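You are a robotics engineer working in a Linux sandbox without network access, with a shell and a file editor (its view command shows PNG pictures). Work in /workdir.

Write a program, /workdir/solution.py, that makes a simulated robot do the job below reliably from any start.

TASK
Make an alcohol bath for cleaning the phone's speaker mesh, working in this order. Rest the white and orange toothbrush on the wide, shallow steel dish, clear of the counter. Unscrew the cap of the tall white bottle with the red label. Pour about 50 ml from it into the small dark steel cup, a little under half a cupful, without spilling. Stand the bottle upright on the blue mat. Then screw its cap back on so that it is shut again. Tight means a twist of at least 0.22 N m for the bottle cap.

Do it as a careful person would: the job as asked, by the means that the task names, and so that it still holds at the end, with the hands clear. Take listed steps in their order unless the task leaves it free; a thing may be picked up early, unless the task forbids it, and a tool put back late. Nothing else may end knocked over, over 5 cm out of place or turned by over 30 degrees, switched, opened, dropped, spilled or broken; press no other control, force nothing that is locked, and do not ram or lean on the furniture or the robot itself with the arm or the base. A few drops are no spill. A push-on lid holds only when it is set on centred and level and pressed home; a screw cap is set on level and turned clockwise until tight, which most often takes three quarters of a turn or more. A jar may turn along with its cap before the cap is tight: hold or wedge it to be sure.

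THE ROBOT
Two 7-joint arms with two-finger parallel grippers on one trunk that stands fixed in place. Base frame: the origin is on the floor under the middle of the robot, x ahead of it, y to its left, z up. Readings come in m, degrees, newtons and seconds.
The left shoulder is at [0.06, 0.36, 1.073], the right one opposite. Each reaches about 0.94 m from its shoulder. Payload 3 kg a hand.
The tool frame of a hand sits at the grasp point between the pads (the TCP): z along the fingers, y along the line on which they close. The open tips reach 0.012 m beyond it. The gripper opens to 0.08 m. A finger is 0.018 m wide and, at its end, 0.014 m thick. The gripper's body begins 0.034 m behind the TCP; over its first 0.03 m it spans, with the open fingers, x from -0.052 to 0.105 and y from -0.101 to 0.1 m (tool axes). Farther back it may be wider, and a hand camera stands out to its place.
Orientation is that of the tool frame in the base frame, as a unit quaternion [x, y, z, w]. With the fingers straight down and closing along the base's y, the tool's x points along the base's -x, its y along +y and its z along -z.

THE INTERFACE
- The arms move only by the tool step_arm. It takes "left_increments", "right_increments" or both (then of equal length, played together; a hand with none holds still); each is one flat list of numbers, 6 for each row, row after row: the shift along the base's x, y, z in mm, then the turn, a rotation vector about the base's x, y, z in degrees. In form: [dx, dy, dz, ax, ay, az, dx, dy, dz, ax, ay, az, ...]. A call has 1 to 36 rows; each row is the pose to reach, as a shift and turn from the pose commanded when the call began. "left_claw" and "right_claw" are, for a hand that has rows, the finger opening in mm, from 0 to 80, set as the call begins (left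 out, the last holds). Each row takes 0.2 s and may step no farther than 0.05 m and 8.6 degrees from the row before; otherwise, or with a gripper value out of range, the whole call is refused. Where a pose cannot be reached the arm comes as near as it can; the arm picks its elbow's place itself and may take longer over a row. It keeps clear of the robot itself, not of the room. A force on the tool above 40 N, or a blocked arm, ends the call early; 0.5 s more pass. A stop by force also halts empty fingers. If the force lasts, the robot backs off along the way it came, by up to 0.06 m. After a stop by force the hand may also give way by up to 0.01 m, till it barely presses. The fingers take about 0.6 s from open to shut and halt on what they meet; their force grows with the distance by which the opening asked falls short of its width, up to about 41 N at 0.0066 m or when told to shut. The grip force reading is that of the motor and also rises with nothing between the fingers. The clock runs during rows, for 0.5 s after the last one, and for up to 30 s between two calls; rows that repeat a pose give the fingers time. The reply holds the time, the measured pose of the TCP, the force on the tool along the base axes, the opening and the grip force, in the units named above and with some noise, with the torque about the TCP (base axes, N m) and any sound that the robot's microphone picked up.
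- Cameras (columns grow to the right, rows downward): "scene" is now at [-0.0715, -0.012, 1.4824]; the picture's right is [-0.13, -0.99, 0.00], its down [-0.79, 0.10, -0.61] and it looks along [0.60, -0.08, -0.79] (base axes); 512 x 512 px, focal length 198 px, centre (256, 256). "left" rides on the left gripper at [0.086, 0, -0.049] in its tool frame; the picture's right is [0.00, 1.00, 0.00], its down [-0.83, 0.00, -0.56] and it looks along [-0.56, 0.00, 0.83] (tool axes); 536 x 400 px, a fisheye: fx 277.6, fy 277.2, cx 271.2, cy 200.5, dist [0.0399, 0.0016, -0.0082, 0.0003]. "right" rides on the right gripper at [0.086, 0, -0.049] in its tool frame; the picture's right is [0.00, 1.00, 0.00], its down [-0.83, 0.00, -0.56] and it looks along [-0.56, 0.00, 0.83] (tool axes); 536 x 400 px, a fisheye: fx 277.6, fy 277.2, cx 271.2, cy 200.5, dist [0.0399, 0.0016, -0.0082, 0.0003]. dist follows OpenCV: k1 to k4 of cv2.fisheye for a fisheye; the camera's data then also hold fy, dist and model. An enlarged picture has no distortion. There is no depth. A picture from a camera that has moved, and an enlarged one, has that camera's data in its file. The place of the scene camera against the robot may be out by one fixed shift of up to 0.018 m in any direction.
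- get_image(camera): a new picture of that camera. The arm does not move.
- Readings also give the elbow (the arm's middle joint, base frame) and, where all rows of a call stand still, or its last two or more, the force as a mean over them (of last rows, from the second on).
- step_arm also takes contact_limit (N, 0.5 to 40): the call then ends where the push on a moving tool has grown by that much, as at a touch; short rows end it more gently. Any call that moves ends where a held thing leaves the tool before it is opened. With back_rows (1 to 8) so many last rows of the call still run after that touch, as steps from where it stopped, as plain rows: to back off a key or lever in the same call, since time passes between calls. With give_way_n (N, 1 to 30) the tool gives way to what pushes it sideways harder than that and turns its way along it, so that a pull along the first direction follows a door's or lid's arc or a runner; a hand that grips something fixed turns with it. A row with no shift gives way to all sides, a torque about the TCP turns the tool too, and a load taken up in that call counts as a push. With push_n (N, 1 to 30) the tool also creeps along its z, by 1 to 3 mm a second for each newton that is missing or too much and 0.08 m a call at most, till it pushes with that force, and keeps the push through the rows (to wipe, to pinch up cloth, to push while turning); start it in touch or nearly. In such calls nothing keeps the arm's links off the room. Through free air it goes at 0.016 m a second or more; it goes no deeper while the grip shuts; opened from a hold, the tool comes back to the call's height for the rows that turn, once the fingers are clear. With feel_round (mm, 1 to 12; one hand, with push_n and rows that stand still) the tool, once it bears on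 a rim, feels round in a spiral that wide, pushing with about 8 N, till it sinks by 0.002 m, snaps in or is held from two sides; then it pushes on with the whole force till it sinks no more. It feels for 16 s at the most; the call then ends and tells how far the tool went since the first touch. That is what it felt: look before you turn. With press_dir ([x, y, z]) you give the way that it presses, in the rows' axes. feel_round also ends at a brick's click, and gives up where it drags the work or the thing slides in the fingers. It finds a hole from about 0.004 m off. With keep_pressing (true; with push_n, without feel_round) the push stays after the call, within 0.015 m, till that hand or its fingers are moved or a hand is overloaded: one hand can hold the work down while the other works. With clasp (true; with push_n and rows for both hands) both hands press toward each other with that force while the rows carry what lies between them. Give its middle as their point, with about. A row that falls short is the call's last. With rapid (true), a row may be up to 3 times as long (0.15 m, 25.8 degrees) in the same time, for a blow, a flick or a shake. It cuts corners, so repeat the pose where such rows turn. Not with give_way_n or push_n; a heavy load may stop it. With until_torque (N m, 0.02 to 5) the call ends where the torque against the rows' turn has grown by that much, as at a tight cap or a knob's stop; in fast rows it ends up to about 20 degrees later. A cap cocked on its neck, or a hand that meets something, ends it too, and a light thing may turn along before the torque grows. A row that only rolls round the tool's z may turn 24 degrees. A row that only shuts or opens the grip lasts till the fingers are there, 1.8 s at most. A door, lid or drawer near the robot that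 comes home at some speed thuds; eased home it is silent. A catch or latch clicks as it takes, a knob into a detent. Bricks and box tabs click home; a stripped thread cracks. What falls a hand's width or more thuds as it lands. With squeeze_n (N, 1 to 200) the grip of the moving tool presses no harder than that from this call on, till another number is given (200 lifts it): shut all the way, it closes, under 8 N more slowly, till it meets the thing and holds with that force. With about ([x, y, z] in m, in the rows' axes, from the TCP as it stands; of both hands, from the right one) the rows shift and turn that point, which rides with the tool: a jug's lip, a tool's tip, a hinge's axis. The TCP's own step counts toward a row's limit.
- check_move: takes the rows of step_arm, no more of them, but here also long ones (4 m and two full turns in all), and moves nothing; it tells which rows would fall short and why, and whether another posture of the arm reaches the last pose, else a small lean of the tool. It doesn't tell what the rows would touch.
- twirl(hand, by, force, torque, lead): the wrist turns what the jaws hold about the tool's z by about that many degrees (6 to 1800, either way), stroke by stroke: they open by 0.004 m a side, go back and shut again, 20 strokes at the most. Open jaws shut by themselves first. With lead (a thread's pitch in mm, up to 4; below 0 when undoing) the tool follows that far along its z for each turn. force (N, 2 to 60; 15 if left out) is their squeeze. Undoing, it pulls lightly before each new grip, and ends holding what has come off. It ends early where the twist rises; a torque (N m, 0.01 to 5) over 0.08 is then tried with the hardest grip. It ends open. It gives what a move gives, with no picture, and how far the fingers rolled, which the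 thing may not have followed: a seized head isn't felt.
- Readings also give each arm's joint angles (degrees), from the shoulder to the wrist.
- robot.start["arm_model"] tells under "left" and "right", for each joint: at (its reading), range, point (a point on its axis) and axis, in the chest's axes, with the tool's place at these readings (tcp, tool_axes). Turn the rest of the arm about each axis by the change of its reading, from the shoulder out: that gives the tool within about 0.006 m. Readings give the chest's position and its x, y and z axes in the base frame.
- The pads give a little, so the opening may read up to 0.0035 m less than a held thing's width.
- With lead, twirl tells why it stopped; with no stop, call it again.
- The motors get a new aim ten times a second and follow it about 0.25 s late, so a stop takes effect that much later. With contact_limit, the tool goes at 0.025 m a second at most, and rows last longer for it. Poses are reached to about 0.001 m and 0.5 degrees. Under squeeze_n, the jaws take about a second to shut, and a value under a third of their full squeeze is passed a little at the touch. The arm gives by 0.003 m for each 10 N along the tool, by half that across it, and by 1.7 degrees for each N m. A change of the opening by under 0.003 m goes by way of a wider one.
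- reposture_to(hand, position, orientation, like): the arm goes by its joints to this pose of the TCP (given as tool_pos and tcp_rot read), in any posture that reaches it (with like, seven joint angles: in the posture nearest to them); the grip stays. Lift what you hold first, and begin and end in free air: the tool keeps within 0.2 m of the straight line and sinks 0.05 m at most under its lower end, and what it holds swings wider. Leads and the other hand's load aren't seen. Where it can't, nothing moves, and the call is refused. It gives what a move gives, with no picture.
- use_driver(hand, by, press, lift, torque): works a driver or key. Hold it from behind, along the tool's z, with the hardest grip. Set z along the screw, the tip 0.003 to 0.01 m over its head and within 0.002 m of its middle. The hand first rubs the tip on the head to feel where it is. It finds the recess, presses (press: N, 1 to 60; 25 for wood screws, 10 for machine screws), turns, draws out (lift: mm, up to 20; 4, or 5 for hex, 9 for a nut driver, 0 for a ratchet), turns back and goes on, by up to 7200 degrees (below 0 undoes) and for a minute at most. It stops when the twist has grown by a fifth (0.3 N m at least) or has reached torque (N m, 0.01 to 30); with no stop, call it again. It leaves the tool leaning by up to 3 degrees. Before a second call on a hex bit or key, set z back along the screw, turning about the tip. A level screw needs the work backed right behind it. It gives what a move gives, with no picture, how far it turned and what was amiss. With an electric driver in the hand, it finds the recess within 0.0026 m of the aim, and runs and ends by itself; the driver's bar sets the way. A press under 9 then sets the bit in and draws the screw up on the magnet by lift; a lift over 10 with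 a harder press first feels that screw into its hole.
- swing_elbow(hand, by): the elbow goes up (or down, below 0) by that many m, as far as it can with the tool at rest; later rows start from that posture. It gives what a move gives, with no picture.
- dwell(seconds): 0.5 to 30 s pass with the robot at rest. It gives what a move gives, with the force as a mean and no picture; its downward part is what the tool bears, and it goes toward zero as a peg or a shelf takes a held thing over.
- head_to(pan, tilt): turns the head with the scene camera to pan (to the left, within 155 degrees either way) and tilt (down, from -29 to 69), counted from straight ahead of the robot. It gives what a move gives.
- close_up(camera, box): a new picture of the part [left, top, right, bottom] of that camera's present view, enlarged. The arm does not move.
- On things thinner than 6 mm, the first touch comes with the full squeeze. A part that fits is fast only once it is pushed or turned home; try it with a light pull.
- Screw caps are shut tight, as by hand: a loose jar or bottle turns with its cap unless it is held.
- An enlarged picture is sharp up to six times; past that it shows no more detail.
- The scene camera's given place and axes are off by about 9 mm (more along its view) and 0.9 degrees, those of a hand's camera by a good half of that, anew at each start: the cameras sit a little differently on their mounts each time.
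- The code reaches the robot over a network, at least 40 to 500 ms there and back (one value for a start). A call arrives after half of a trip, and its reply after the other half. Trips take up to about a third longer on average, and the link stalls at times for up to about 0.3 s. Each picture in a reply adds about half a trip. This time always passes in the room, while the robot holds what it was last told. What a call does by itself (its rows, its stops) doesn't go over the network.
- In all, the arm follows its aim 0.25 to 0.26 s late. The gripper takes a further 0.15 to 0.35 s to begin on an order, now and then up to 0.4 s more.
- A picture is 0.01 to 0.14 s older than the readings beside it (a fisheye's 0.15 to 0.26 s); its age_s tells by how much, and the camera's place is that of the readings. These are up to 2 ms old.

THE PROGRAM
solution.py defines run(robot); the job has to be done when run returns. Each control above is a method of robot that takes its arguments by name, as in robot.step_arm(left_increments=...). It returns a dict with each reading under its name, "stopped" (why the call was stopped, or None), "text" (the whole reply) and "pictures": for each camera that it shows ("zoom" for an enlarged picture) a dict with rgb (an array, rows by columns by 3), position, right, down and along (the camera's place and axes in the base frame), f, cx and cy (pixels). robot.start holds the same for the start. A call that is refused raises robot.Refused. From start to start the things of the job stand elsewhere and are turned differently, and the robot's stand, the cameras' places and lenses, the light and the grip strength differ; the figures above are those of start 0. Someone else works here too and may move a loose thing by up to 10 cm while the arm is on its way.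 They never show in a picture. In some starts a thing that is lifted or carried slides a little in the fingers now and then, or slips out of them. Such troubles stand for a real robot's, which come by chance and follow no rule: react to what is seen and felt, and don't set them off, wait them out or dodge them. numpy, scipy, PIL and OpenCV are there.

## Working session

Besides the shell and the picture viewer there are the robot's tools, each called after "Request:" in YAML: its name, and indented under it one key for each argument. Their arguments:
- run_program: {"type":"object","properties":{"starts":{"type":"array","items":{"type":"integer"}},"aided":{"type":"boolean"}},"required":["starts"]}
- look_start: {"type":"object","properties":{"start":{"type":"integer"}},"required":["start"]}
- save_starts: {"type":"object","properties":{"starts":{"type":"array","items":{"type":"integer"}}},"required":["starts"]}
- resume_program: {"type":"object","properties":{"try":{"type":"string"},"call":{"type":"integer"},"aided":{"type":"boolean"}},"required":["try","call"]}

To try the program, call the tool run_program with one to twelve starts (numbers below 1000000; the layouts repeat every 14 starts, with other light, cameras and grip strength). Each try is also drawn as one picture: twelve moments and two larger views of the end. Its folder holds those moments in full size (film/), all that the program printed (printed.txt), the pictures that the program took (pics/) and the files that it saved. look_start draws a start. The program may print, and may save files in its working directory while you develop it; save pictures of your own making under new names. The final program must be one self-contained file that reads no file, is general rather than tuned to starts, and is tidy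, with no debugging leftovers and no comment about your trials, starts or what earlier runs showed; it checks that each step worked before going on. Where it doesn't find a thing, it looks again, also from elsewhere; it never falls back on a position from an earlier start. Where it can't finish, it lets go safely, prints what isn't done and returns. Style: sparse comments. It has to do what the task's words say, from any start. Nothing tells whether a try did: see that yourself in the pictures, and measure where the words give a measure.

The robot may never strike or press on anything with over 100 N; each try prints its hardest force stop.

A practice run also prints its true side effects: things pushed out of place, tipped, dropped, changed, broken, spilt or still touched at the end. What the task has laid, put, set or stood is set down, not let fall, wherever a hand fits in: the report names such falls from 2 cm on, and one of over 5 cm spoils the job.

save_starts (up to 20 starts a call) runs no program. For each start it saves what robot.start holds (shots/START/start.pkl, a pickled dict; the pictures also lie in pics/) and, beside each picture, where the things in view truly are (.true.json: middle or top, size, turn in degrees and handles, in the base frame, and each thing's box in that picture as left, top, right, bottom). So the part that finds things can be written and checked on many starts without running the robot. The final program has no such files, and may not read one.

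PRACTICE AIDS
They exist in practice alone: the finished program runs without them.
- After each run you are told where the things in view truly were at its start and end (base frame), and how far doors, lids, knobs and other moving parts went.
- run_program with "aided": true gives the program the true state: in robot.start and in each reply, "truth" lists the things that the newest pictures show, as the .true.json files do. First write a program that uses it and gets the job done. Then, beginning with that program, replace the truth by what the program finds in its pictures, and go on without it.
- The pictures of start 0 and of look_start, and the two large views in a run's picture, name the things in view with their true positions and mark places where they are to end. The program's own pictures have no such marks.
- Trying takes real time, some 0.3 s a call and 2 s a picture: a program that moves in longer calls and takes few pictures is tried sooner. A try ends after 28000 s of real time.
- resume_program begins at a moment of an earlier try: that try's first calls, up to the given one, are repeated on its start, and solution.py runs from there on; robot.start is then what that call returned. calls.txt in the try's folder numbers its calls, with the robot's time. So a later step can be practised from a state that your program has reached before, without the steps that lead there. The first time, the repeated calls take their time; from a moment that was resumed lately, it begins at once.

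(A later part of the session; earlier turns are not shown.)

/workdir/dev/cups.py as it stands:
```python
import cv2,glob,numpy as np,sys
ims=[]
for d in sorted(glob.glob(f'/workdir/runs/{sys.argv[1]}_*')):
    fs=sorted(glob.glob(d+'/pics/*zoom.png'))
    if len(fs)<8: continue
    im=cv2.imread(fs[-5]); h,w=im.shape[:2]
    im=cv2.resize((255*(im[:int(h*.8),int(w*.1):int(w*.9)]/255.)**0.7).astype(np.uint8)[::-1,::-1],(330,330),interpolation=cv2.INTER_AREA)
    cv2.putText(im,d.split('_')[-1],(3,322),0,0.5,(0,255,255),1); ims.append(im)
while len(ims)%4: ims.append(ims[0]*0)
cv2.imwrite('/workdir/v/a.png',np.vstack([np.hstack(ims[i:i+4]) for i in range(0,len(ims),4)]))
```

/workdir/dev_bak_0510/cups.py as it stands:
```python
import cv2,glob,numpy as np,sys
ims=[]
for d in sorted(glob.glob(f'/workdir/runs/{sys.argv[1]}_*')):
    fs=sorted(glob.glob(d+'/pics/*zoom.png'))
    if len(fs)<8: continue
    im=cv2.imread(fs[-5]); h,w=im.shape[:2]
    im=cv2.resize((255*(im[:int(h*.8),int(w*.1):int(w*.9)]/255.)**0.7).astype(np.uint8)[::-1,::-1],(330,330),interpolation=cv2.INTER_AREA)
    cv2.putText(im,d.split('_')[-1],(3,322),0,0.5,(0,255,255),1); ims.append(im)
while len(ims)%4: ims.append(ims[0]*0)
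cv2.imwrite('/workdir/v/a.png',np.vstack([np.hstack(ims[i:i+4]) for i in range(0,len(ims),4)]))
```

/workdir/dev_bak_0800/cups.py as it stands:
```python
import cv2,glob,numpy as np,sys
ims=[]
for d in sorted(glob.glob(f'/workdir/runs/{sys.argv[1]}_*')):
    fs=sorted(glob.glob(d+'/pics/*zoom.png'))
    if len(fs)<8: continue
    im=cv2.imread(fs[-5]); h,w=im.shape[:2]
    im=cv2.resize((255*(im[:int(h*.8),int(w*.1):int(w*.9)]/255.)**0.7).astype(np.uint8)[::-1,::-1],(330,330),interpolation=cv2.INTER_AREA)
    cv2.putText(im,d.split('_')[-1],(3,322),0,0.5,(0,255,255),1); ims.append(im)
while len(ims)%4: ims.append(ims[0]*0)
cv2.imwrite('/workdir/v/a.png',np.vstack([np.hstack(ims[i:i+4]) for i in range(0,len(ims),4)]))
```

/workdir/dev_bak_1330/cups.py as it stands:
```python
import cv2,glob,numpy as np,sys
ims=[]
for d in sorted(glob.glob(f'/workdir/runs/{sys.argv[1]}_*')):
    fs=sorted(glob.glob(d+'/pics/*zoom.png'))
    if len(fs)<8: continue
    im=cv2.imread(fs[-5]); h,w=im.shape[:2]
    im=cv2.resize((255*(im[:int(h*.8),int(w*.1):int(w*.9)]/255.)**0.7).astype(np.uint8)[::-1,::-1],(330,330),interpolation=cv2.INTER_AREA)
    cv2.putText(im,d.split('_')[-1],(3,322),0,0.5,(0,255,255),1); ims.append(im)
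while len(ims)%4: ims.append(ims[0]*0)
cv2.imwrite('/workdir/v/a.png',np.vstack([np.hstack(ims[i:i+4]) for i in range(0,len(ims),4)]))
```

View /workdir/v/a.png

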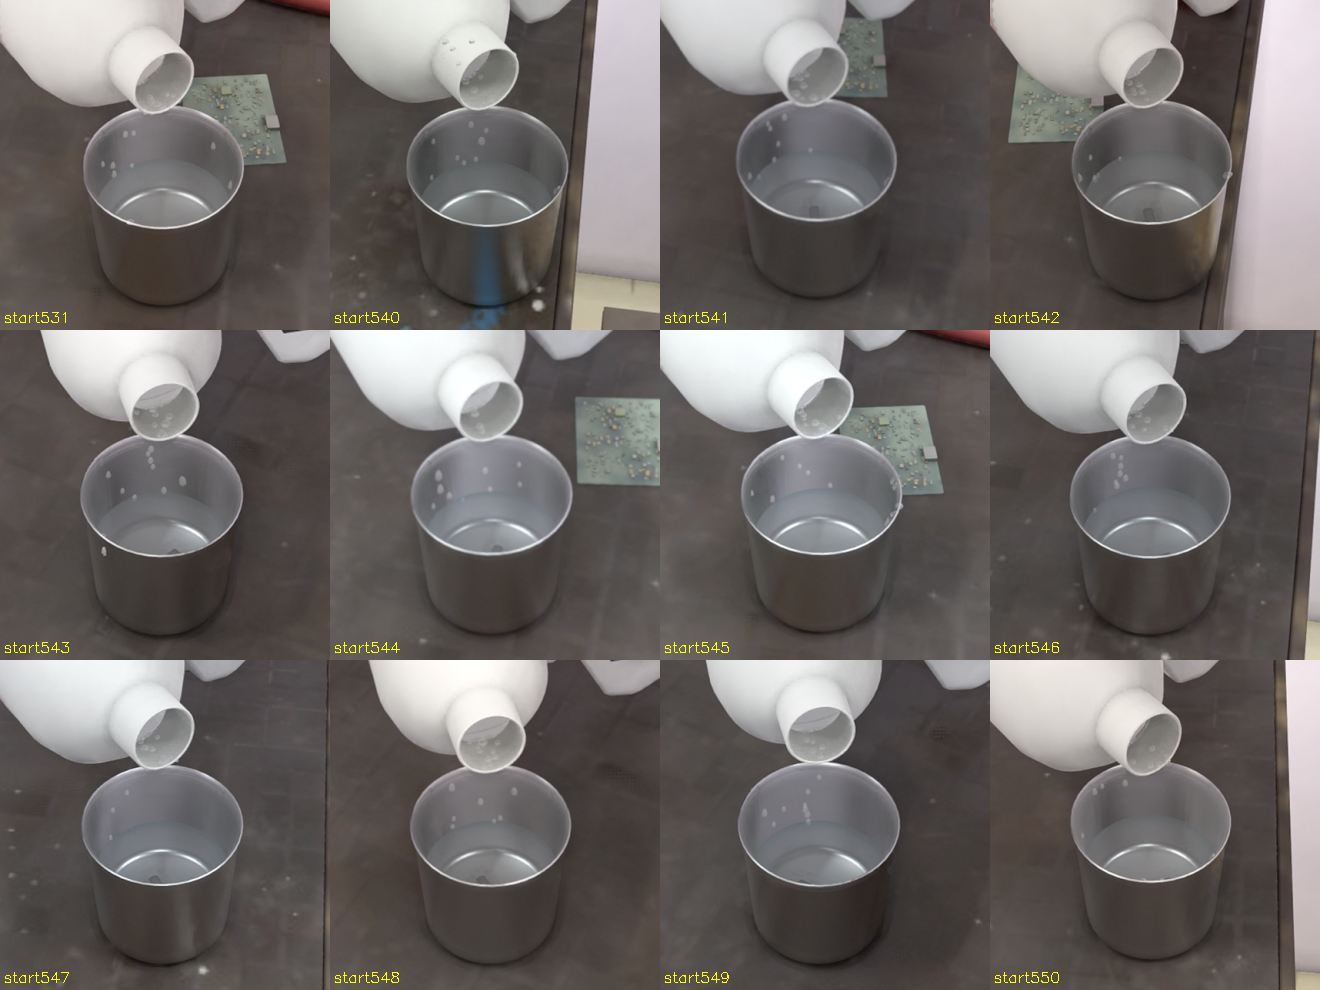

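View /workdir/v/b.png

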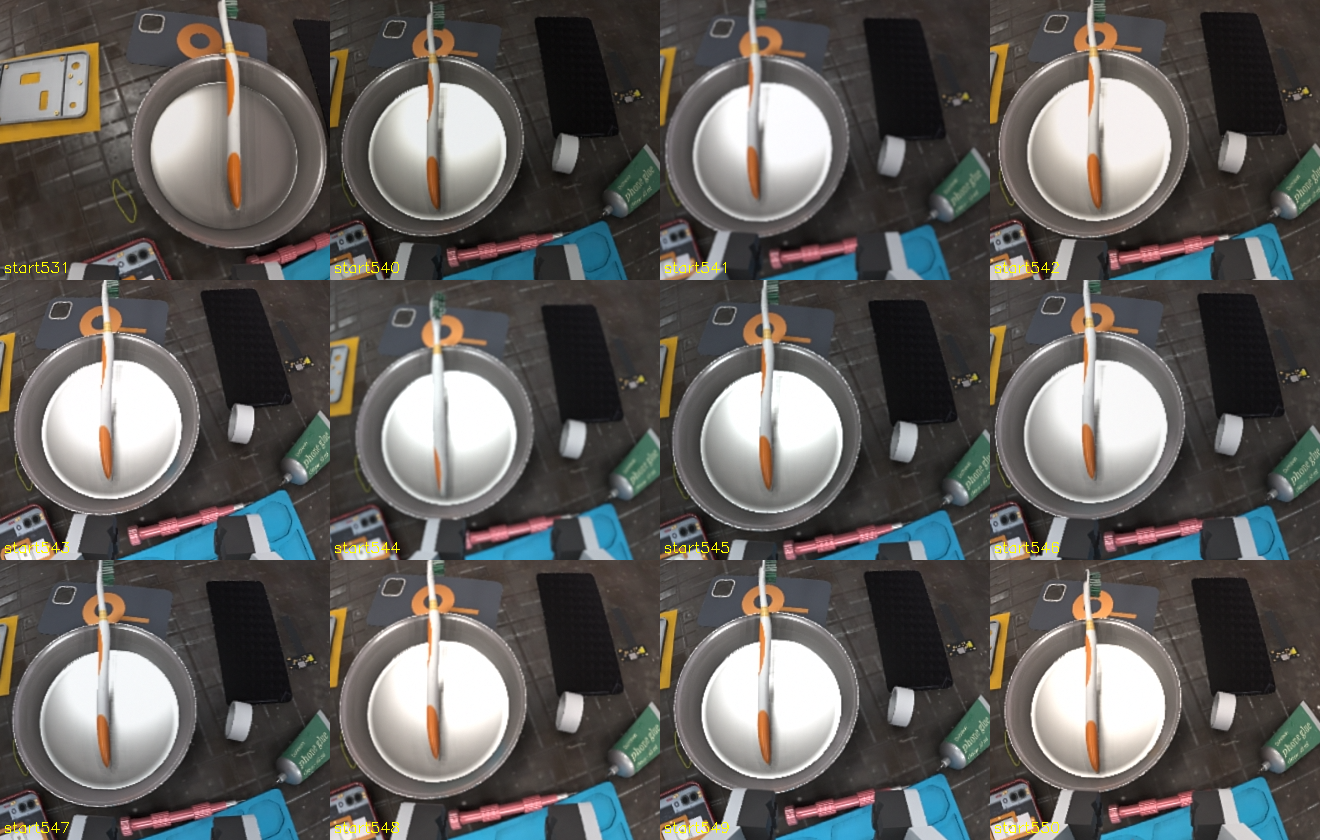

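Request:
run_program:
  starts: [551,552,553,554,555,556,557,558,559,560,561,562]

```text
start 551: the program ran to its end; ended at 692 s after 284 calls; force stops 0; side effects: none; picture: runs/042_start551/film.png
truly, at the start (base frame, m): toothbrush middle [0.456, 0.033, 0.809], turned -113.0 degrees; steel parts dish middle [0.75, 0.11, 0.821], turned -90.0 degrees; alcohol bottle middle [0.467, -0.353, 0.893], turned -1.0 degrees; steel rinse cup middle [0.57, -0.446, 0.826], turned 126.0 degrees; silicone repair mat middle [0.528, 0.137, 0.802], turned -90.0 degrees; bottle cap middle [0.467, -0.353, 0.98], turned -1.0 degrees; pry pick middle [0.521, 0.243, 0.802], turned -80.0 degrees; sim tray middle [0.621, 0.136, 0.803], turned -100.0 degrees; microfibre cloth middle [0.587, -0.125, 0.805]; red lead middle [0.626, -0.298, 0.805]; main board middle [0.5, -0.53, 0.801], turned -78.0 degrees
truly, at the end (base frame, m): toothbrush middle [0.78, 0.097, 0.836], turned 163.0 degrees; steel parts dish middle [0.75, 0.11, 0.821], turned -90.0 degrees; alcohol bottle middle [0.525, 0.136, 0.895], turned 25.0 degrees; steel rinse cup middle [0.57, -0.446, 0.826], turned 126.0 degrees; silicone repair mat middle [0.528, 0.137, 0.802], turned -90.0 degrees; bottle cap middle [0.525, 0.136, 0.982], turned -178.0 degrees; sim tray middle [0.622, 0.136, 0.803], turned -100.0 degrees; pink screwdriver middle [0.648, 0.068, 0.806], turned 83.0 degrees; sim card middle [0.621, 0.137, 0.803], turned -101.0 degrees; pink swivel cap middle [0.655, 0.123, 0.808], turned to 0.0 degrees (shut 0.0, open 360.0); glue tube middle [0.658, -0.049, 0.809], turned -165.0 degrees; pry pick middle [0.522, 0.243, 0.802], turned -80.0 degrees; phone back cover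 middle [0.63, 0.223, 0.808], turned 94.0 degrees; tape roll middle [0.708, 0.004, 0.816], turned -31.0 degrees; microfibre cloth middle [0.587, -0.125, 0.805]; old battery middle [0.64, -0.132, 0.802], turned -124.0 degrees
truly, parts that move: pink swivel cap turns from 0 (shut) to 360 (open) degrees: -0 at the start, -0 to -0 on the way, 0 at the end
Done: the cup holds about 54 ml.

start 552: the program ran to its end; ended at 671 s after 252 calls; force stops 0; side effects: none; picture: runs/042_start552/film.png
truly, at the start (base frame, m): toothbrush middle [0.506, -0.017, 0.809], turned -113.0 degrees; steel parts dish middle [0.8, 0.06, 0.821], turned -90.0 degrees; alcohol bottle middle [0.553, -0.226, 0.893], turned 9.0 degrees; steel rinse cup middle [0.56, -0.355, 0.826], turned -60.0 degrees; silicone repair mat middle [0.578, 0.087, 0.802], turned -90.0 degrees; bottle cap middle [0.553, -0.226, 0.98], turned 9.0 degrees; pink swivel cap middle [0.705, 0.073, 0.808], turned to -0.0 degrees (shut 0.0, open 360.0); sim card middle [0.671, 0.087, 0.803], turned -101.0 degrees; sim tray middle [0.671, 0.086, 0.803], turned -100.0 degrees; phone back cover middle [0.68, 0.173, 0.808], turned 94.0 degrees; pink screwdriver middle [0.698, 0.018, 0.806], turned 83.0 degrees; pry pick middle [0.571, 0.193, 0.802], turned -80.0 degrees; tape roll middle [0.758, -0.046, 0.816], turned -31.0 degrees; glue tube middle [0.708, -0.099, 0.809], turned -165.0 degrees; black wrapper middle [0.637, -0.249, 0.8]; red lead middle [0.676, -0.348, 0.805]
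truly, at the end (base frame, m): toothbrush middle [0.839, 0.042, 0.839], turned 161.0 degrees; steel parts dish middle [0.8, 0.06, 0.821], turned -90.0 degrees; alcohol bottle middle [0.577, 0.086, 0.895], turned 39.0 degrees; steel rinse cup middle [0.56, -0.355, 0.826], turned -60.0 degrees; silicone repair mat middle [0.578, 0.087, 0.802], turned -90.0 degrees; bottle cap middle [0.577, 0.086, 0.982], turned -1.0 degrees; sim tray middle [0.671, 0.086, 0.803], turned -100.0 degrees; pink screwdriver middle [0.698, 0.018, 0.806], turned 83.0 degrees; sim card middle [0.671, 0.087, 0.803], turned -101.0 degrees; pink swivel cap middle [0.705, 0.073, 0.808], turned to -0.0 degrees (shut 0.0, open 360.0); pry pick middle [0.571, 0.193, 0.802], turned -80.0 degrees; glue tube middle [0.708, -0.099, 0.809], turned -165.0 degrees; tape roll middle [0.758, -0.046, 0.816], turned -31.0 degrees; phone back cover middle [0.68, 0.174, 0.808], turned 94.0 degrees; opened phone middle [0.519, 0.34, 0.809], turned -80.0 degrees; microfibre cloth middle [0.637, -0.174, 0.805]
truly, parts that move: pink swivel cap turns from 0 (shut) to 360 (open) degrees: -0 at the start, -0 to -0 on the way, -0 at the end
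Done: the cup holds about 50 ml.

start 553: the program ran to its end; ended at 722 s after 285 calls; force stops 0; side effects: none; picture: runs/042_start553/film.png
truly, at the start (base frame, m): toothbrush middle [0.506, -0.017, 0.809], turned -113.0 degrees; steel parts dish middle [0.8, 0.06, 0.821], turned -90.0 degrees; alcohol bottle middle [0.501, -0.328, 0.893], turned 71.0 degrees; steel rinse cup middle [0.594, -0.492, 0.826], turned -153.0 degrees; silicone repair mat middle [0.578, 0.087, 0.802], turned -90.0 degrees; bottle cap middle [0.501, -0.328, 0.98], turned 71.0 degrees; main board middle [0.55, -0.58, 0.801], turned -78.0 degrees; red lead middle [0.676, -0.348, 0.805]; black wrapper middle [0.637, -0.249, 0.8]; sim tray middle [0.671, 0.086, 0.803], turned -100.0 degrees; pink screwdriver middle [0.698, 0.018, 0.806], turned 83.0 degrees; pink swivel cap middle [0.705, 0.073, 0.808], turned to -0.0 degrees (shut 0.0, open 360.0); pry pick middle [0.571, 0.193, 0.802], turned -80.0 degrees
truly, at the end (base frame, m): toothbrush middle [0.839, 0.044, 0.839], turned 161.0 degrees; steel parts dish middle [0.8, 0.06, 0.821], turned -90.0 degrees; alcohol bottle middle [0.576, 0.085, 0.895], turned 100.0 degrees; steel rinse cup middle [0.594, -0.492, 0.826], turned -153.0 degrees; silicone repair mat middle [0.578, 0.087, 0.802], turned -90.0 degrees; bottle cap middle [0.576, 0.085, 0.982], turned 77.0 degrees; sim tray middle [0.671, 0.085, 0.803], turned -100.0 degrees; pink screwdriver middle [0.698, 0.018, 0.806], turned 83.0 degrees; sim card middle [0.671, 0.087, 0.803], turned -101.0 degrees; pink swivel cap middle [0.705, 0.073, 0.808], turned to 0.0 degrees (shut 0.0, open 360.0); glue tube middle [0.708, -0.099, 0.809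], turned -165.0 degrees; pry pick middle [0.571, 0.193, 0.802], turned -80.0 degrees; tape roll middle [0.758, -0.046, 0.816], turned -31.0 degrees; phone back cover middle [0.68, 0.173, 0.808], turned 94.0 degrees; microfibre cloth middle [0.637, -0.175, 0.805]; opened phone middle [0.519, 0.34, 0.81], turned -80.0 degrees
truly, parts that move: pink swivel cap turns from 0 (shut) to 360 (open) degrees: -0 at the start, -0 to -0 on the way, 0 at the end; red swivel cap turns from 0 (shut) to 360 (open) degrees: 0.1 at the start, 0.1 to 0.1 on the way, 0.1 at the end; green swivel cap turns from 0 (shut) to 360 (open) degrees: 0 at the start, 0 to 0 on the way, 0 at the end
Done: the cup holds about 48 ml.

start 554: the program ran to its end; ended at 679 s after 253 calls; force stops 0; side effects: none; picture: runs/042_start554/film.png
truly, at the start (base frame, m): toothbrush middle [0.506, 0.033, 0.809], turned -113.0 degrees; steel parts dish middle [0.8, 0.11, 0.821], turned -90.0 degrees; alcohol bottle middle [0.516, -0.173, 0.893], turned -114.0 degrees; steel rinse cup middle [0.494, -0.304, 0.826], turned 15.0 degrees; silicone repair mat middle [0.578, 0.137, 0.802], turned -90.0 degrees; bottle cap middle [0.516, -0.173, 0.98], turned -114.0 degrees; pry pick middle [0.571, 0.243, 0.802], turned -80.0 degrees; sim tray middle [0.671, 0.136, 0.803], turned -100.0 degrees; phone back cover middle [0.68, 0.223, 0.808], turned 94.0 degrees; pink swivel cap middle [0.705, 0.123, 0.808], turned to -0.0 degrees (shut 0.0, open 360.0); pink screwdriver middle [0.698, 0.068, 0.806], turned 83.0 degrees; opened phone middle [0.519, 0.39, 0.811], turned -80.0 degrees; used display pouch middle [0.618, 0.387, 0.806], turned 169.0 degrees; black wrapper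 middle [0.637, -0.199, 0.8]; red lead middle [0.676, -0.298, 0.805]; microfibre cloth middle [0.637, -0.125, 0.805]
truly, at the end (base frame, m): toothbrush middle [0.839, 0.094, 0.839], turned 164.0 degrees; steel parts dish middle [0.8, 0.11, 0.821], turned -90.0 degrees; alcohol bottle middle [0.578, 0.135, 0.895], turned -95.0 degrees; steel rinse cup middle [0.494, -0.304, 0.826], turned 15.0 degrees; silicone repair mat middle [0.578, 0.137, 0.802], turned -90.0 degrees; bottle cap middle [0.578, 0.135, 0.982], turned 50.0 degrees; sim tray middle [0.672, 0.136, 0.803], turned -100.0 degrees; pink screwdriver middle [0.698, 0.068, 0.806], turned 83.0 degrees; sim card middle [0.671, 0.137, 0.803], turned -101.0 degrees; pink swivel cap middle [0.705, 0.123, 0.808], turned to 0.0 degrees (shut 0.0, open 360.0); glue tube middle [0.708, -0.049, 0.809], turned -165.0 degrees; pry pick middle [0.572, 0.243, 0.802], turned -80.0 degrees; tape roll middle [0.758, 0.004, 0.816], turned -31.0 degrees; phone back cover middle [0.68, 0.223, 0.808], turned 94.0 degrees; microfibre cloth middle [0.637, -0.125, 0.805]; old battery middle [0.69, -0.132, 0.802], turned -124.0 degrees
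truly, parts that move: pink swivel cap turns from 0 (shut) to 360 (open) degrees: -0 at the start, -0 to -0 on the way, 0 at the end
Done: the cup holds about 49 ml.

start 555: the program ran to its end; ended at 690 s after 265 calls; force stops 0; side effects: none; picture: runs/042_start555/film.png
truly, at the start (base frame, m): toothbrush middle [0.556, 0.033, 0.809], turned -113.0 degrees; steel parts dish middle [0.85, 0.11, 0.821], turned -90.0 degrees; alcohol bottle middle [0.571, -0.182, 0.893], turned 39.0 degrees; steel rinse cup middle [0.588, -0.412, 0.826], turned -75.0 degrees; silicone repair mat middle [0.628, 0.137, 0.802], turned -90.0 degrees; bottle cap middle [0.571, -0.182, 0.98], turned 39.0 degrees; main board middle [0.6, -0.53, 0.801], turned -78.0 degrees; black wrapper middle [0.687, -0.199, 0.8]; red lead middle [0.726, -0.298, 0.805]; pry pick middle [0.621, 0.243, 0.802], turned -80.0 degrees; microfibre cloth middle [0.688, -0.124, 0.805]
truly, at the end (base frame, m): toothbrush middle [0.886, 0.096, 0.838], turned 165.0 degrees; steel parts dish middle [0.85, 0.11, 0.821], turned -90.0 degrees; alcohol bottle middle [0.626, 0.137, 0.895], turned 70.0 degrees; steel rinse cup middle [0.588, -0.412, 0.826], turned -75.0 degrees; silicone repair mat middle [0.628, 0.137, 0.802], turned -90.0 degrees; bottle cap middle [0.626, 0.137, 0.982], turned -131.0 degrees; sim tray middle [0.721, 0.136, 0.803], turned -100.0 degrees; sim card middle [0.721, 0.137, 0.803], turned -101.0 degrees; pink screwdriver middle [0.748, 0.068, 0.806], turned 83.0 degrees; pink swivel cap middle [0.755, 0.123, 0.808], turned to -0.0 degrees (shut 0.0, open 360.0); pry pick middle [0.621, 0.243, 0.802], turned -80.0 degrees; glue tube middle [0.758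, -0.049, 0.809], turned -165.0 degrees; tape roll middle [0.808, 0.004, 0.816], turned -31.0 degrees; phone back cover middle [0.73, 0.223, 0.808], turned 94.0 degrees; microfibre cloth middle [0.688, -0.124, 0.805]; opened phone middle [0.569, 0.39, 0.81], turned -80.0 degrees
truly, parts that move: pink swivel cap turns from 0 (shut) to 360 (open) degrees: -0 at the start, -0 to -0 on the way, -0 at the end
Done: the cup holds about 48 ml.

start 556: the program ran to its end; ended at 719 s after 259 calls; force stops 0; side effects: none; picture: runs/042_start556/film.png
truly, at the start (base frame, m): toothbrush middle [0.556, 0.033, 0.809], turned -113.0 degrees; steel parts dish middle [0.85, 0.11, 0.821], turned -90.0 degrees; alcohol bottle middle [0.597, -0.227, 0.893], turned 112.0 degrees; steel rinse cup middle [0.538, -0.451, 0.826], turned 113.0 degrees; silicone repair mat middle [0.628, 0.137, 0.802], turned -90.0 degrees; bottle cap middle [0.597, -0.227, 0.98], turned 112.0 degrees; pry pick middle [0.621, 0.243, 0.802], turned -80.0 degrees; sim tray middle [0.721, 0.136, 0.803], turned -100.0 degrees; phone back cover middle [0.73, 0.223, 0.808], turned 94.0 degrees; pink swivel cap middle [0.755, 0.123, 0.808], turned to -0.0 degrees (shut 0.0, open 360.0); opened phone middle [0.569, 0.39, 0.811], turned -80.0 degrees; pink screwdriver middle [0.748, 0.068, 0.806], turned 83.0 degrees; used display pouch middle [0.668, 0.387, 0.806], turned 169.0 degrees; main board middle [0.6, -0.53, 0.801], turned -78.0 degrees; black wrapper middle [0.687, -0.199, 0.8]; red lead middle [0.726, -0.298, 0.805]
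truly, at the end (base frame, m): toothbrush middle [0.888, 0.095, 0.839], turned 165.0 degrees; steel parts dish middle [0.85, 0.11, 0.821], turned -90.0 degrees; alcohol bottle middle [0.625, 0.136, 0.895], turned 142.0 degrees; steel rinse cup middle [0.538, -0.451, 0.826], turned 113.0 degrees; silicone repair mat middle [0.628, 0.137, 0.802], turned -90.0 degrees; bottle cap middle [0.625, 0.136, 0.982], turned -59.0 degrees; sim tray middle [0.721, 0.136, 0.803], turned -100.0 degrees; sim card middle [0.721, 0.137, 0.803], turned -101.0 degrees; pink screwdriver middle [0.748, 0.068, 0.806], turned 83.0 degrees; pink swivel cap middle [0.755, 0.123, 0.808], turned to -0.0 degrees (shut 0.0, open 360.0); pry pick middle [0.621, 0.243, 0.802], turned -80.0 degrees; glue tube middle [0.758, -0.049, 0.809], turned -165.0 degrees; tape roll middle [0.808, 0.004, 0.816], turned -31.0 degrees; phone back cover middle [0.73, 0.223, 0.808], turned 94.0 degrees; microfibre cloth middle [0.688, -0.124, 0.805]; opened phone middle [0.569, 0.39, 0.81], turned -80.0 degrees
truly, parts that move: pink swivel cap turns from 0 (shut) to 360 (open) degrees: -0 at the start, -0 to -0 on the way, -0 at the end
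Done: the cup holds about 46 ml.

start 557: the program ran to its end; ended at 658 s after 269 calls; force stops 0; side effects: none; picture: runs/042_start557/film.png
truly, at the start (base frame, m): toothbrush middle [0.506, -0.017, 0.809], turned -113.0 degrees; steel parts dish middle [0.8, 0.06, 0.821], turned -90.0 degrees; alcohol bottle middle [0.549, -0.292, 0.893], turned -131.0 degrees; steel rinse cup middle [0.655, -0.516, 0.826], turned 70.0 degrees; silicone repair mat middle [0.578, 0.087, 0.802], turned -90.0 degrees; bottle cap middle [0.549, -0.292, 0.98], turned -131.0 degrees; main board middle [0.55, -0.58, 0.801], turned -78.0 degrees; red lead middle [0.676, -0.348, 0.805]; black wrapper middle [0.637, -0.249, 0.8]; pink screwdriver middle [0.698, 0.018, 0.806], turned 83.0 degrees; sim tray middle [0.671, 0.086, 0.803], turned -100.0 degrees; pink swivel cap middle [0.705, 0.073, 0.808], turned to -0.0 degrees (shut 0.0, open 360.0)
truly, at the end (base frame, m): toothbrush middle [0.841, 0.041, 0.84], turned 161.0 degrees; steel parts dish middle [0.8, 0.06, 0.821], turned -90.0 degrees; alcohol bottle middle [0.577, 0.086, 0.895], turned -105.0 degrees; steel rinse cup middle [0.655, -0.516, 0.826], turned 70.0 degrees; silicone repair mat middle [0.578, 0.087, 0.802], turned -90.0 degrees; bottle cap middle [0.577, 0.086, 0.982], turned -125.0 degrees; sim tray middle [0.671, 0.086, 0.803], turned -100.0 degrees; sim card middle [0.671, 0.087, 0.803], turned -101.0 degrees; pink screwdriver middle [0.698, 0.018, 0.806], turned 83.0 degrees; pink swivel cap middle [0.705, 0.073, 0.808], turned to 0.0 degrees (shut 0.0, open 360.0); pry pick middle [0.571, 0.193, 0.802], turned -80.0 degrees; glue tube middle [0.708, -0.099, 0.809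], turned -165.0 degrees; tape roll middle [0.758, -0.046, 0.816], turned -31.0 degrees; phone back cover middle [0.68, 0.173, 0.808], turned 94.0 degrees; microfibre cloth middle [0.637, -0.175, 0.805]; opened phone middle [0.519, 0.34, 0.81], turned -80.0 degrees
truly, parts that move: pink swivel cap turns from 0 (shut) to 360 (open) degrees: -0 at the start, -0 to -0 on the way, 0 at the end; third left small parts cabinet drawer slides from 0 (shut) to 125 (open) mm: 0 at the start, 0 to 0 on the way, 0 at the end; second left small parts cabinet drawer slides from 0 (shut) to 125 (open) mm: 0 at the start, 0 to 0 on the way, 0 at the end
Done: the cup holds about 48 ml.

start 558: the program ran to its end; ended at 672 s after 276 calls; force stops 0; side effects: none; picture: runs/042_start558/film.png
truly, at the start (base frame, m): toothbrush middle [0.506, 0.033, 0.809], turned -113.0 degrees; steel parts dish middle [0.8, 0.11, 0.821], turned -90.0 degrees; alcohol bottle middle [0.517, -0.193, 0.893], turned -111.0 degrees; steel rinse cup middle [0.59, -0.432, 0.826], turned 87.0 degrees; silicone repair mat middle [0.578, 0.137, 0.802], turned -90.0 degrees; bottle cap middle [0.517, -0.193, 0.98], turned -111.0 degrees; phone back cover middle [0.68, 0.223, 0.808], turned 94.0 degrees; sim card middle [0.671, 0.137, 0.803], turned -101.0 degrees; sim tray middle [0.671, 0.136, 0.803], turned -100.0 degrees; pry pick middle [0.571, 0.243, 0.802], turned -80.0 degrees; pink swivel cap middle [0.705, 0.123, 0.808], turned to -0.0 degrees (shut 0.0, open 360.0); pink screwdriver middle [0.698, 0.068, 0.806], turned 83.0 degrees; used display pouch middle [0.618, 0.387, 0.806], turned 169.0 degrees; tape roll middle [0.758, 0.004, 0.816], turned -31.0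 degrees; lens blister middle [0.762, 0.343, 0.802], turned -93.0 degrees; spare camera lens middle [0.767, 0.343, 0.802], turned -93.0 degrees
truly, at the end (base frame, m): toothbrush middle [0.832, 0.097, 0.837], turned 165.0 degrees; steel parts dish middle [0.8, 0.11, 0.821], turned -90.0 degrees; alcohol bottle middle [0.578, 0.138, 0.895], turned -88.0 degrees; steel rinse cup middle [0.59, -0.432, 0.826], turned 87.0 degrees; silicone repair mat middle [0.578, 0.137, 0.802], turned -90.0 degrees; bottle cap middle [0.578, 0.138, 0.982], turned -107.0 degrees; sim tray middle [0.671, 0.136, 0.803], turned -100.0 degrees; pink screwdriver middle [0.698, 0.068, 0.806], turned 83.0 degrees; sim card middle [0.671, 0.137, 0.803], turned -101.0 degrees; pink swivel cap middle [0.705, 0.123, 0.808], turned to 0.0 degrees (shut 0.0, open 360.0); glue tube middle [0.708, -0.049, 0.809], turned -165.0 degrees; pry pick middle [0.571, 0.243, 0.802], turned -80.0 degrees; tape roll middle [0.758, 0.004, 0.816], turned -31.0 degrees; phone back cover middle [0.68, 0.223, 0.808], turned 94.0 degrees; microfibre cloth middle [0.638, -0.124, 0.805]; old battery middle [0.69, -0.132, 0.802], turned -124.0 degrees
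truly, parts that move: pink swivel cap turns from 0 (shut) to 360 (open) degrees: -0 at the start, -0 to -0 on the way, 0 at the end
Done: the cup holds about 49 ml.

start 559: the program ran to its end; ended at 628 s after 267 calls; force stops 0; side effects: none; picture: runs/042_start559/film.png
truly, at the start (base frame, m): toothbrush middle [0.456, 0.033, 0.809], turned -113.0 degrees; steel parts dish middle [0.75, 0.11, 0.821], turned -90.0 degrees; alcohol bottle middle [0.495, -0.188, 0.893], turned 132.0 degrees; steel rinse cup middle [0.521, -0.449, 0.826], turned 175.0 degrees; silicone repair mat middle [0.528, 0.137, 0.802], turned -90.0 degrees; bottle cap middle [0.495, -0.188, 0.98], turned 132.0 degrees; speaker mesh middle [0.521, -0.449, 0.805], turned 175.0 degrees; main board middle [0.5, -0.53, 0.801], turned -78.0 degrees; phone back cover middle [0.63, 0.223, 0.808], turned 94.0 degrees; sim tray middle [0.621, 0.136, 0.803], turned -100.0 degrees; pink swivel cap middle [0.655, 0.123, 0.808], turned to -0.0 degrees (shut 0.0, open 360.0); red lead middle [0.626, -0.298, 0.805]; pry pick middle [0.521, 0.243, 0.802], turned -80.0 degrees; pink screwdriver middle [0.648, 0.068, 0.806], turned 83.0 degrees; battery pack middle [0.676, -0.326, 0.815], turned -37.0 degrees; lead connector middle [0.654, -0.263, 0.802], turned -100.0 degrees
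truly, at the end (base frame, m): toothbrush middle [0.78, 0.095, 0.836], turned 163.0 degrees; steel parts dish middle [0.75, 0.11, 0.821], turned -90.0 degrees; alcohol bottle middle [0.527, 0.139, 0.895], turned 148.0 degrees; steel rinse cup middle [0.521, -0.449, 0.826], turned 175.0 degrees; silicone repair mat middle [0.528, 0.137, 0.802], turned -90.0 degrees; bottle cap middle [0.527, 0.139, 0.982], turned 123.0 degrees; sim tray middle [0.622, 0.136, 0.803], turned -100.0 degrees; sim card middle [0.621, 0.137, 0.803], turned -101.0 degrees; pink screwdriver middle [0.648, 0.068, 0.806], turned 83.0 degrees; pink swivel cap middle [0.655, 0.123, 0.808], turned to 0.0 degrees (shut 0.0, open 360.0); pry pick middle [0.522, 0.243, 0.802], turned -80.0 degrees; glue tube middle [0.658, -0.049, 0.809], turned -165.0 degrees; phone back cover middle [0.63, 0.223, 0.808], turned 94.0 degrees; tape roll middle [0.708, 0.004, 0.816], turned -31.0 degrees; microfibre cloth middle [0.588, -0.124, 0.805]; used display pouch middle [0.568, 0.388, 0.805], turned 169.0 degrees
truly, parts that move: pink swivel cap turns from 0 (shut) to 360 (open) degrees: -0 at the start, -0 to -0 on the way, 0 at the end
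Done: the cup holds about 47 ml.

start 560: the program ran to its end; ended at 630 s after 269 calls; force stops 0; side effects: none; picture: runs/042_start560/film.png
truly, at the start (base frame, m): toothbrush middle [0.556, 0.033, 0.809], turned -113.0 degrees; steel parts dish middle [0.85, 0.11, 0.821], turned -90.0 degrees; alcohol bottle middle [0.545, -0.196, 0.893], turned -27.0 degrees; steel rinse cup middle [0.573, -0.346, 0.826], turned -151.0 degrees; silicone repair mat middle [0.628, 0.137, 0.802], turned -90.0 degrees; bottle cap middle [0.545, -0.196, 0.98], turned -27.0 degrees; black wrapper middle [0.687, -0.199, 0.8]; red lead middle [0.726, -0.298, 0.805]; main board middle [0.6, -0.53, 0.801], turned -78.0 degrees; microfibre cloth middle [0.688, -0.124, 0.805]; battery pack middle [0.776, -0.326, 0.815], turned -37.0 degrees; camera module middle [0.725, -0.149, 0.806], turned -115.0 degrees
truly, at the end (base frame, m): toothbrush middle [0.888, 0.097, 0.838], turned 165.0 degrees; steel parts dish middle [0.85, 0.11, 0.821], turned -90.0 degrees; alcohol bottle middle [0.625, 0.132, 0.895], turned -3.0 degrees; steel rinse cup middle [0.573, -0.346, 0.826], turned -151.0 degrees; silicone repair mat middle [0.628, 0.137, 0.802], turned -90.0 degrees; bottle cap middle [0.625, 0.132, 0.982], turned 151.0 degrees; sim tray middle [0.721, 0.136, 0.803], turned -100.0 degrees; pink screwdriver middle [0.748, 0.068, 0.806], turned 83.0 degrees; sim card middle [0.721, 0.137, 0.803], turned -101.0 degrees; pink swivel cap middle [0.755, 0.123, 0.808], turned to -0.0 degrees (shut 0.0, open 360.0); glue tube middle [0.758, -0.049, 0.809], turned -165.0 degrees; pry pick middle [0.621, 0.243, 0.802], turned -80.0 degrees; tape roll middle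 [0.808, 0.004, 0.816], turned -31.0 degrees; phone back cover middle [0.73, 0.223, 0.808], turned 94.0 degrees; microfibre cloth middle [0.688, -0.124, 0.805]; old battery middle [0.74, -0.132, 0.802], turned -124.0 degrees
truly, parts that move: pink swivel cap turns from 0 (shut) to 360 (open) degrees: -0 at the start, -0 to -0 on the way, -0 at the end
Done: the cup holds about 51 ml.

start 561: the program ran to its end; ended at 752 s after 270 calls; force stops 0; side effects: none; picture: runs/042_start561/film.png
truly, at the start (base frame, m): toothbrush middle [0.506, 0.033, 0.809], turned -113.0 degrees; steel parts dish middle [0.8, 0.11, 0.821], turned -90.0 degrees; alcohol bottle middle [0.487, -0.173, 0.893], turned -174.0 degrees; steel rinse cup middle [0.53, -0.338, 0.826], turned 124.0 degrees; silicone repair mat middle [0.578, 0.137, 0.802], turned -90.0 degrees; bottle cap middle [0.487, -0.173, 0.98], turned -174.0 degrees; phone back cover middle [0.68, 0.223, 0.808], turned 94.0 degrees; pink swivel cap middle [0.705, 0.123, 0.808], turned to -0.0 degrees (shut 0.0, open 360.0); sim tray middle [0.671, 0.136, 0.803], turned -100.0 degrees; pry pick middle [0.571, 0.243, 0.802], turned -80.0 degrees; pink screwdriver middle [0.698, 0.068, 0.806], turned 83.0 degrees; lens blister middle [0.762, 0.343, 0.802], turned -93.0 degrees; spare camera lens middle [0.767, 0.343, 0.802], turned -93.0 degrees; used display pouch middle [0.618, 0.387, 0.806], turned 169.0 degrees; tape roll middle [0.758, 0.004, 0.816], turned -31.0 degrees; opened phone middle [0.519, 0.39, 0.811], turned -80.0 degrees
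truly, at the end (base frame, m): toothbrush middle [0.839, 0.094, 0.839], turned 164.0 degrees; steel parts dish middle [0.8, 0.11, 0.821], turned -90.0 degrees; alcohol bottle middle [0.577, 0.137, 0.895], turned -157.0 degrees; steel rinse cup middle [0.53, -0.338, 0.826], turned 124.0 degrees; silicone repair mat middle [0.578, 0.137, 0.802], turned -90.0 degrees; bottle cap middle [0.577, 0.137, 0.982], turned 156.0 degrees; sim tray middle [0.671, 0.136, 0.803], turned -100.0 degrees; sim card middle [0.671, 0.137, 0.803], turned -101.0 degrees; pink screwdriver middle [0.698, 0.068, 0.806], turned 83.0 degrees; pink swivel cap middle [0.705, 0.123, 0.808], turned to 0.0 degrees (shut 0.0, open 360.0); glue tube middle [0.708, -0.049, 0.809], turned -165.0 degrees; pry pick middle [0.571, 0.243, 0.802], turned -80.0 degrees; tape roll middle [0.758, 0.004, 0.816], turned -31.0 degrees; phone back cover middle [0.68, 0.223, 0.808], turned 94.0 degrees; microfibre cloth middle [0.637, -0.125, 0.805]; opened phone middle [0.519, 0.39, 0.809], turned -80.0 degrees
truly, parts that move: pink swivel cap turns from 0 (shut) to 360 (open) degrees: -0 at the start, -0 to -0 on the way, 0 at the end
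Done: the cup holds about 52 ml.

start 562: the program ran to its end; ended at 787 s after 278 calls; force stops 0; side effects: none; picture: runs/042_start562/film.png
truly, at the start (base frame, m): toothbrush middle [0.506, 0.033, 0.809], turned -113.0 degrees; steel parts dish middle [0.8, 0.11, 0.821], turned -90.0 degrees; alcohol bottle middle [0.519, -0.372, 0.893], turned 136.0 degrees; steel rinse cup middle [0.679, -0.454, 0.826], turned -33.0 degrees; silicone repair mat middle [0.578, 0.137, 0.802], turned -90.0 degrees; bottle cap middle [0.519, -0.372, 0.98], turned 136.0 degrees; pink swivel cap middle [0.705, 0.123, 0.808], turned to -0.0 degrees (shut 0.0, open 360.0); sim tray middle [0.671, 0.136, 0.803], turned -100.0 degrees; sim card middle [0.671, 0.137, 0.803], turned -101.0 degrees; pink screwdriver middle [0.698, 0.068, 0.806], turned 83.0 degrees; phone back cover middle [0.68, 0.223, 0.808], turned 94.0 degrees; tape roll middle [0.758, 0.004, 0.816], turned -31.0 degrees; rubber band middle [0.793, 0.203, 0.801], turned -86.0 degrees; pry pick middle [0.571, 0.243, 0.802], turned -80.0 degrees; glue tube middle [0.708, -0.049, 0.809], turned -165.0 degrees; lens blister middle [0.762, 0.343, 0.802], turned -93.0 degrees
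truly, at the end (base frame, m): toothbrush middle [0.831, 0.097, 0.836], turned 165.0 degrees; steel parts dish middle [0.8, 0.11, 0.821], turned -90.0 degrees; alcohol bottle middle [0.577, 0.139, 0.895], turned 169.0 degrees; steel rinse cup middle [0.679, -0.454, 0.826], turned -33.0 degrees; silicone repair mat middle [0.578, 0.137, 0.802], turned -90.0 degrees; bottle cap middle [0.577, 0.139, 0.982], turned 153.0 degrees; sim tray middle [0.671, 0.136, 0.803], turned -100.0 degrees; sim card middle [0.671, 0.137, 0.803], turned -101.0 degrees; pink screwdriver middle [0.698, 0.068, 0.806], turned 83.0 degrees; pink swivel cap middle [0.705, 0.123, 0.808], turned to -0.0 degrees (shut 0.0, open 360.0); pry pick middle [0.571, 0.243, 0.802], turned -80.0 degrees; glue tube middle [0.708, -0.049, 0.809], turned -165.0 degrees; tape roll middle [0.758, 0.004, 0.816], turned -31.0 degrees; phone back cover middle [0.68, 0.223, 0.808], turned 94.0 degrees; microfibre cloth middle [0.637, -0.125, 0.805]; opened phone middle [0.519, 0.39, 0.81], turned -80.0 degrees
truly, parts that move: pink swivel cap turns from 0 (shut) to 360 (open) degrees: -0 at the start, -0 to -0 on the way, -0 at the end; third left small parts cabinet drawer slides from 0 (shut) to 125 (open) mm: 0 at the start, 0 to 0 on the way, 0 at the end; second left small parts cabinet drawer slides from 0 (shut) to 125 (open) mm: 0 at the start, 0 to 0 on the way, 0 at the end; bottom left small parts cabinet drawer slides from 0 (shut) to 125 (open) mm: 0 at the start, 0 to 0 on the way, 0 at the end
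Done: the cup holds about 49 ml.
```

```bash
cd /workdir; cmp solution.py solution_041.py && cmp solution.py runs/042_start562/solution.py && echo same; grep -nE "open\(|truth|imread|imwrite|pickle|print\(" solution.py; python3 dev/cups.py 042
```

```text
same
1313:            print('Not done right: too much was poured.')
1361:                print(f'A hand could not be cleared: {trouble}.')
1377:            print(f'Stopped: {trouble}. Not done: {", ".join(name for name, _ in steps[i:])}.')
1379:    print(f'Done: the cup holds about {job.poured:.0f} ml.')
```

View /workdir/v/a.png

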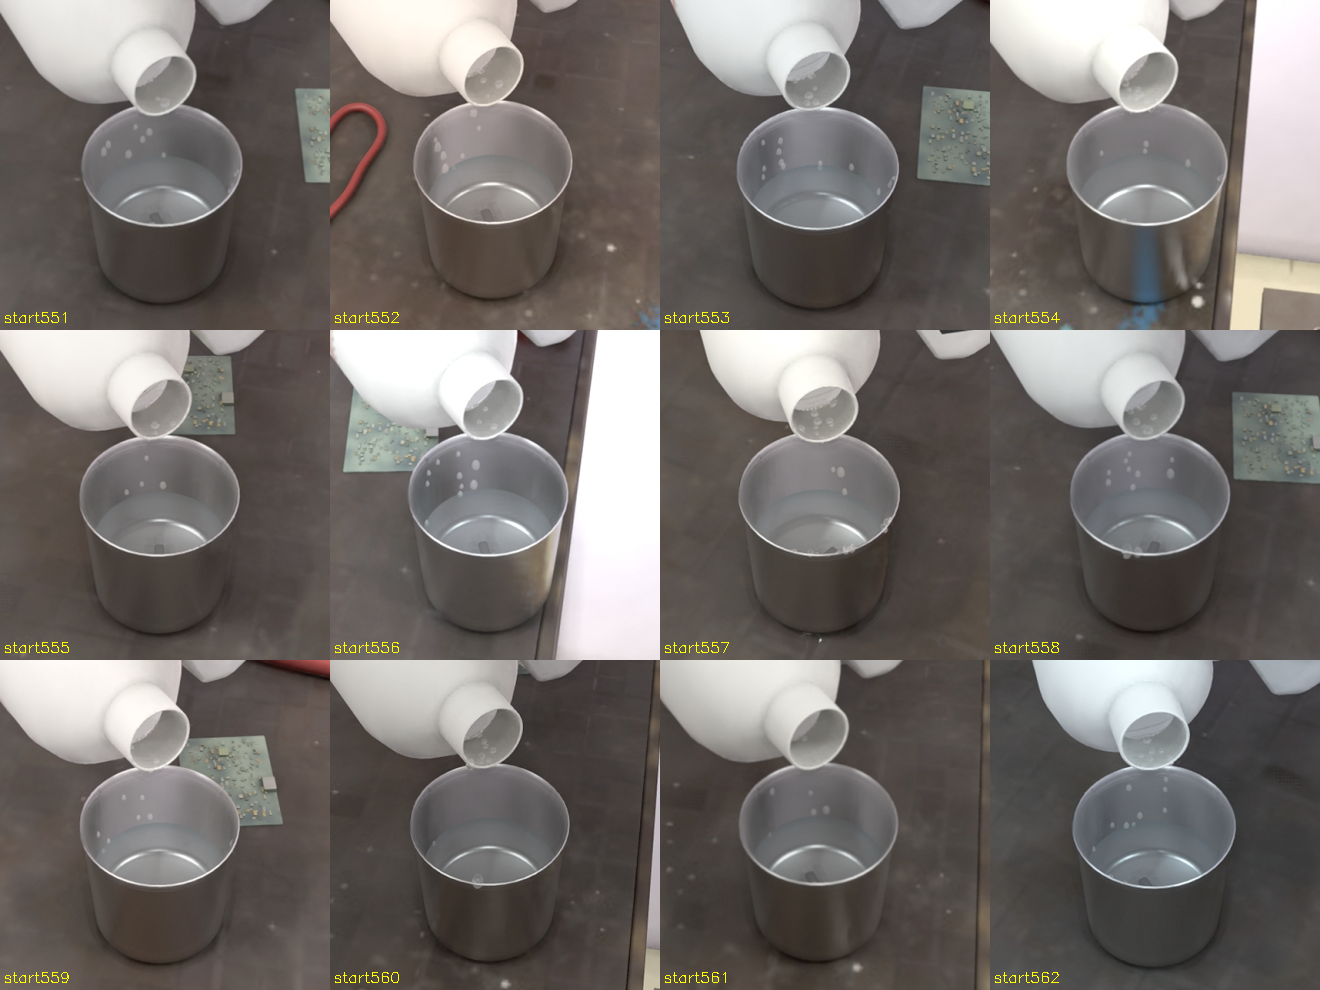

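View /workdir/runs/042_start562/film.png

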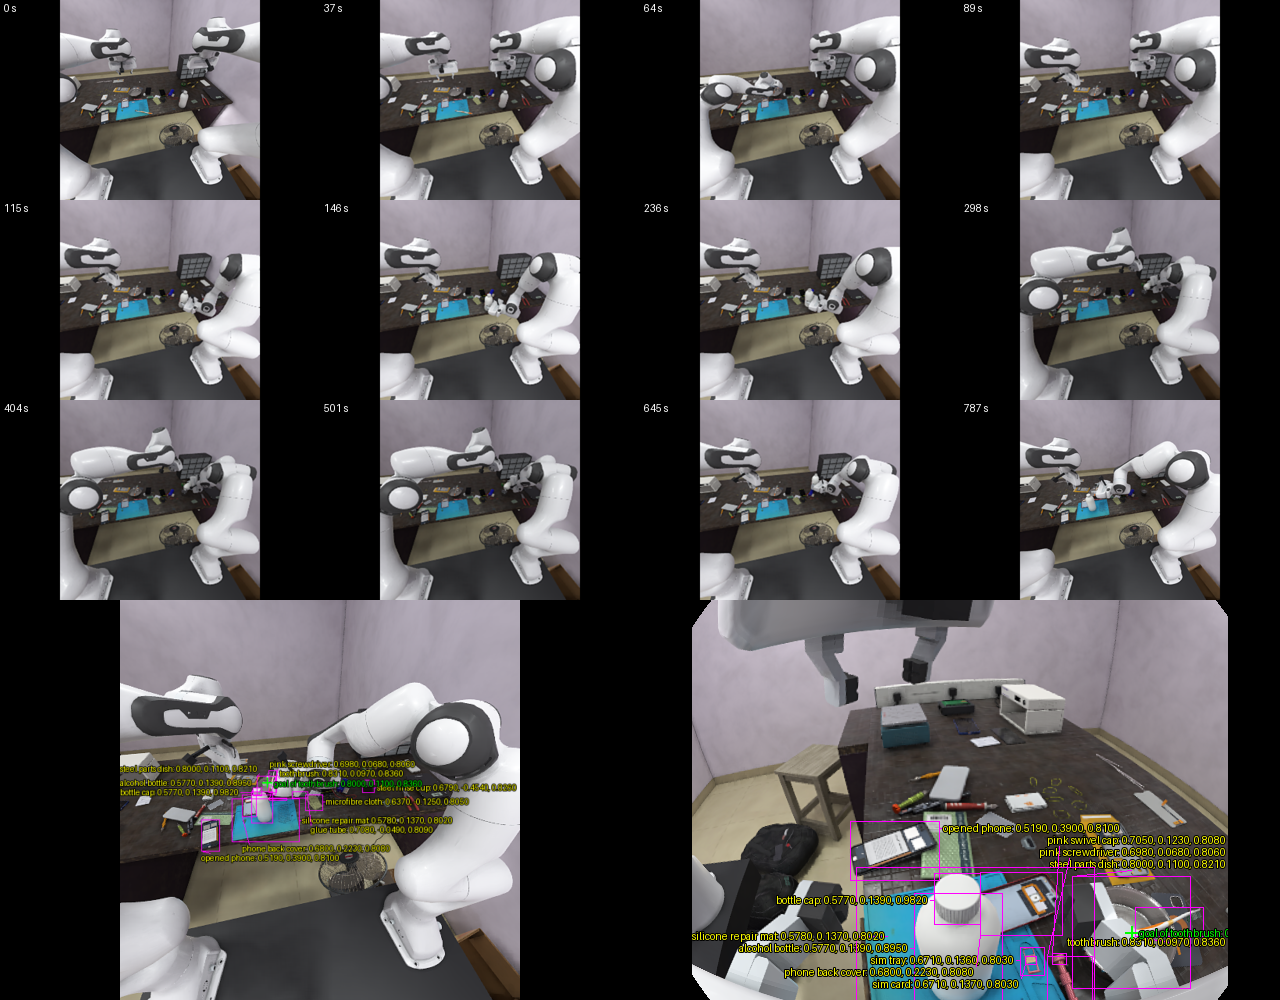

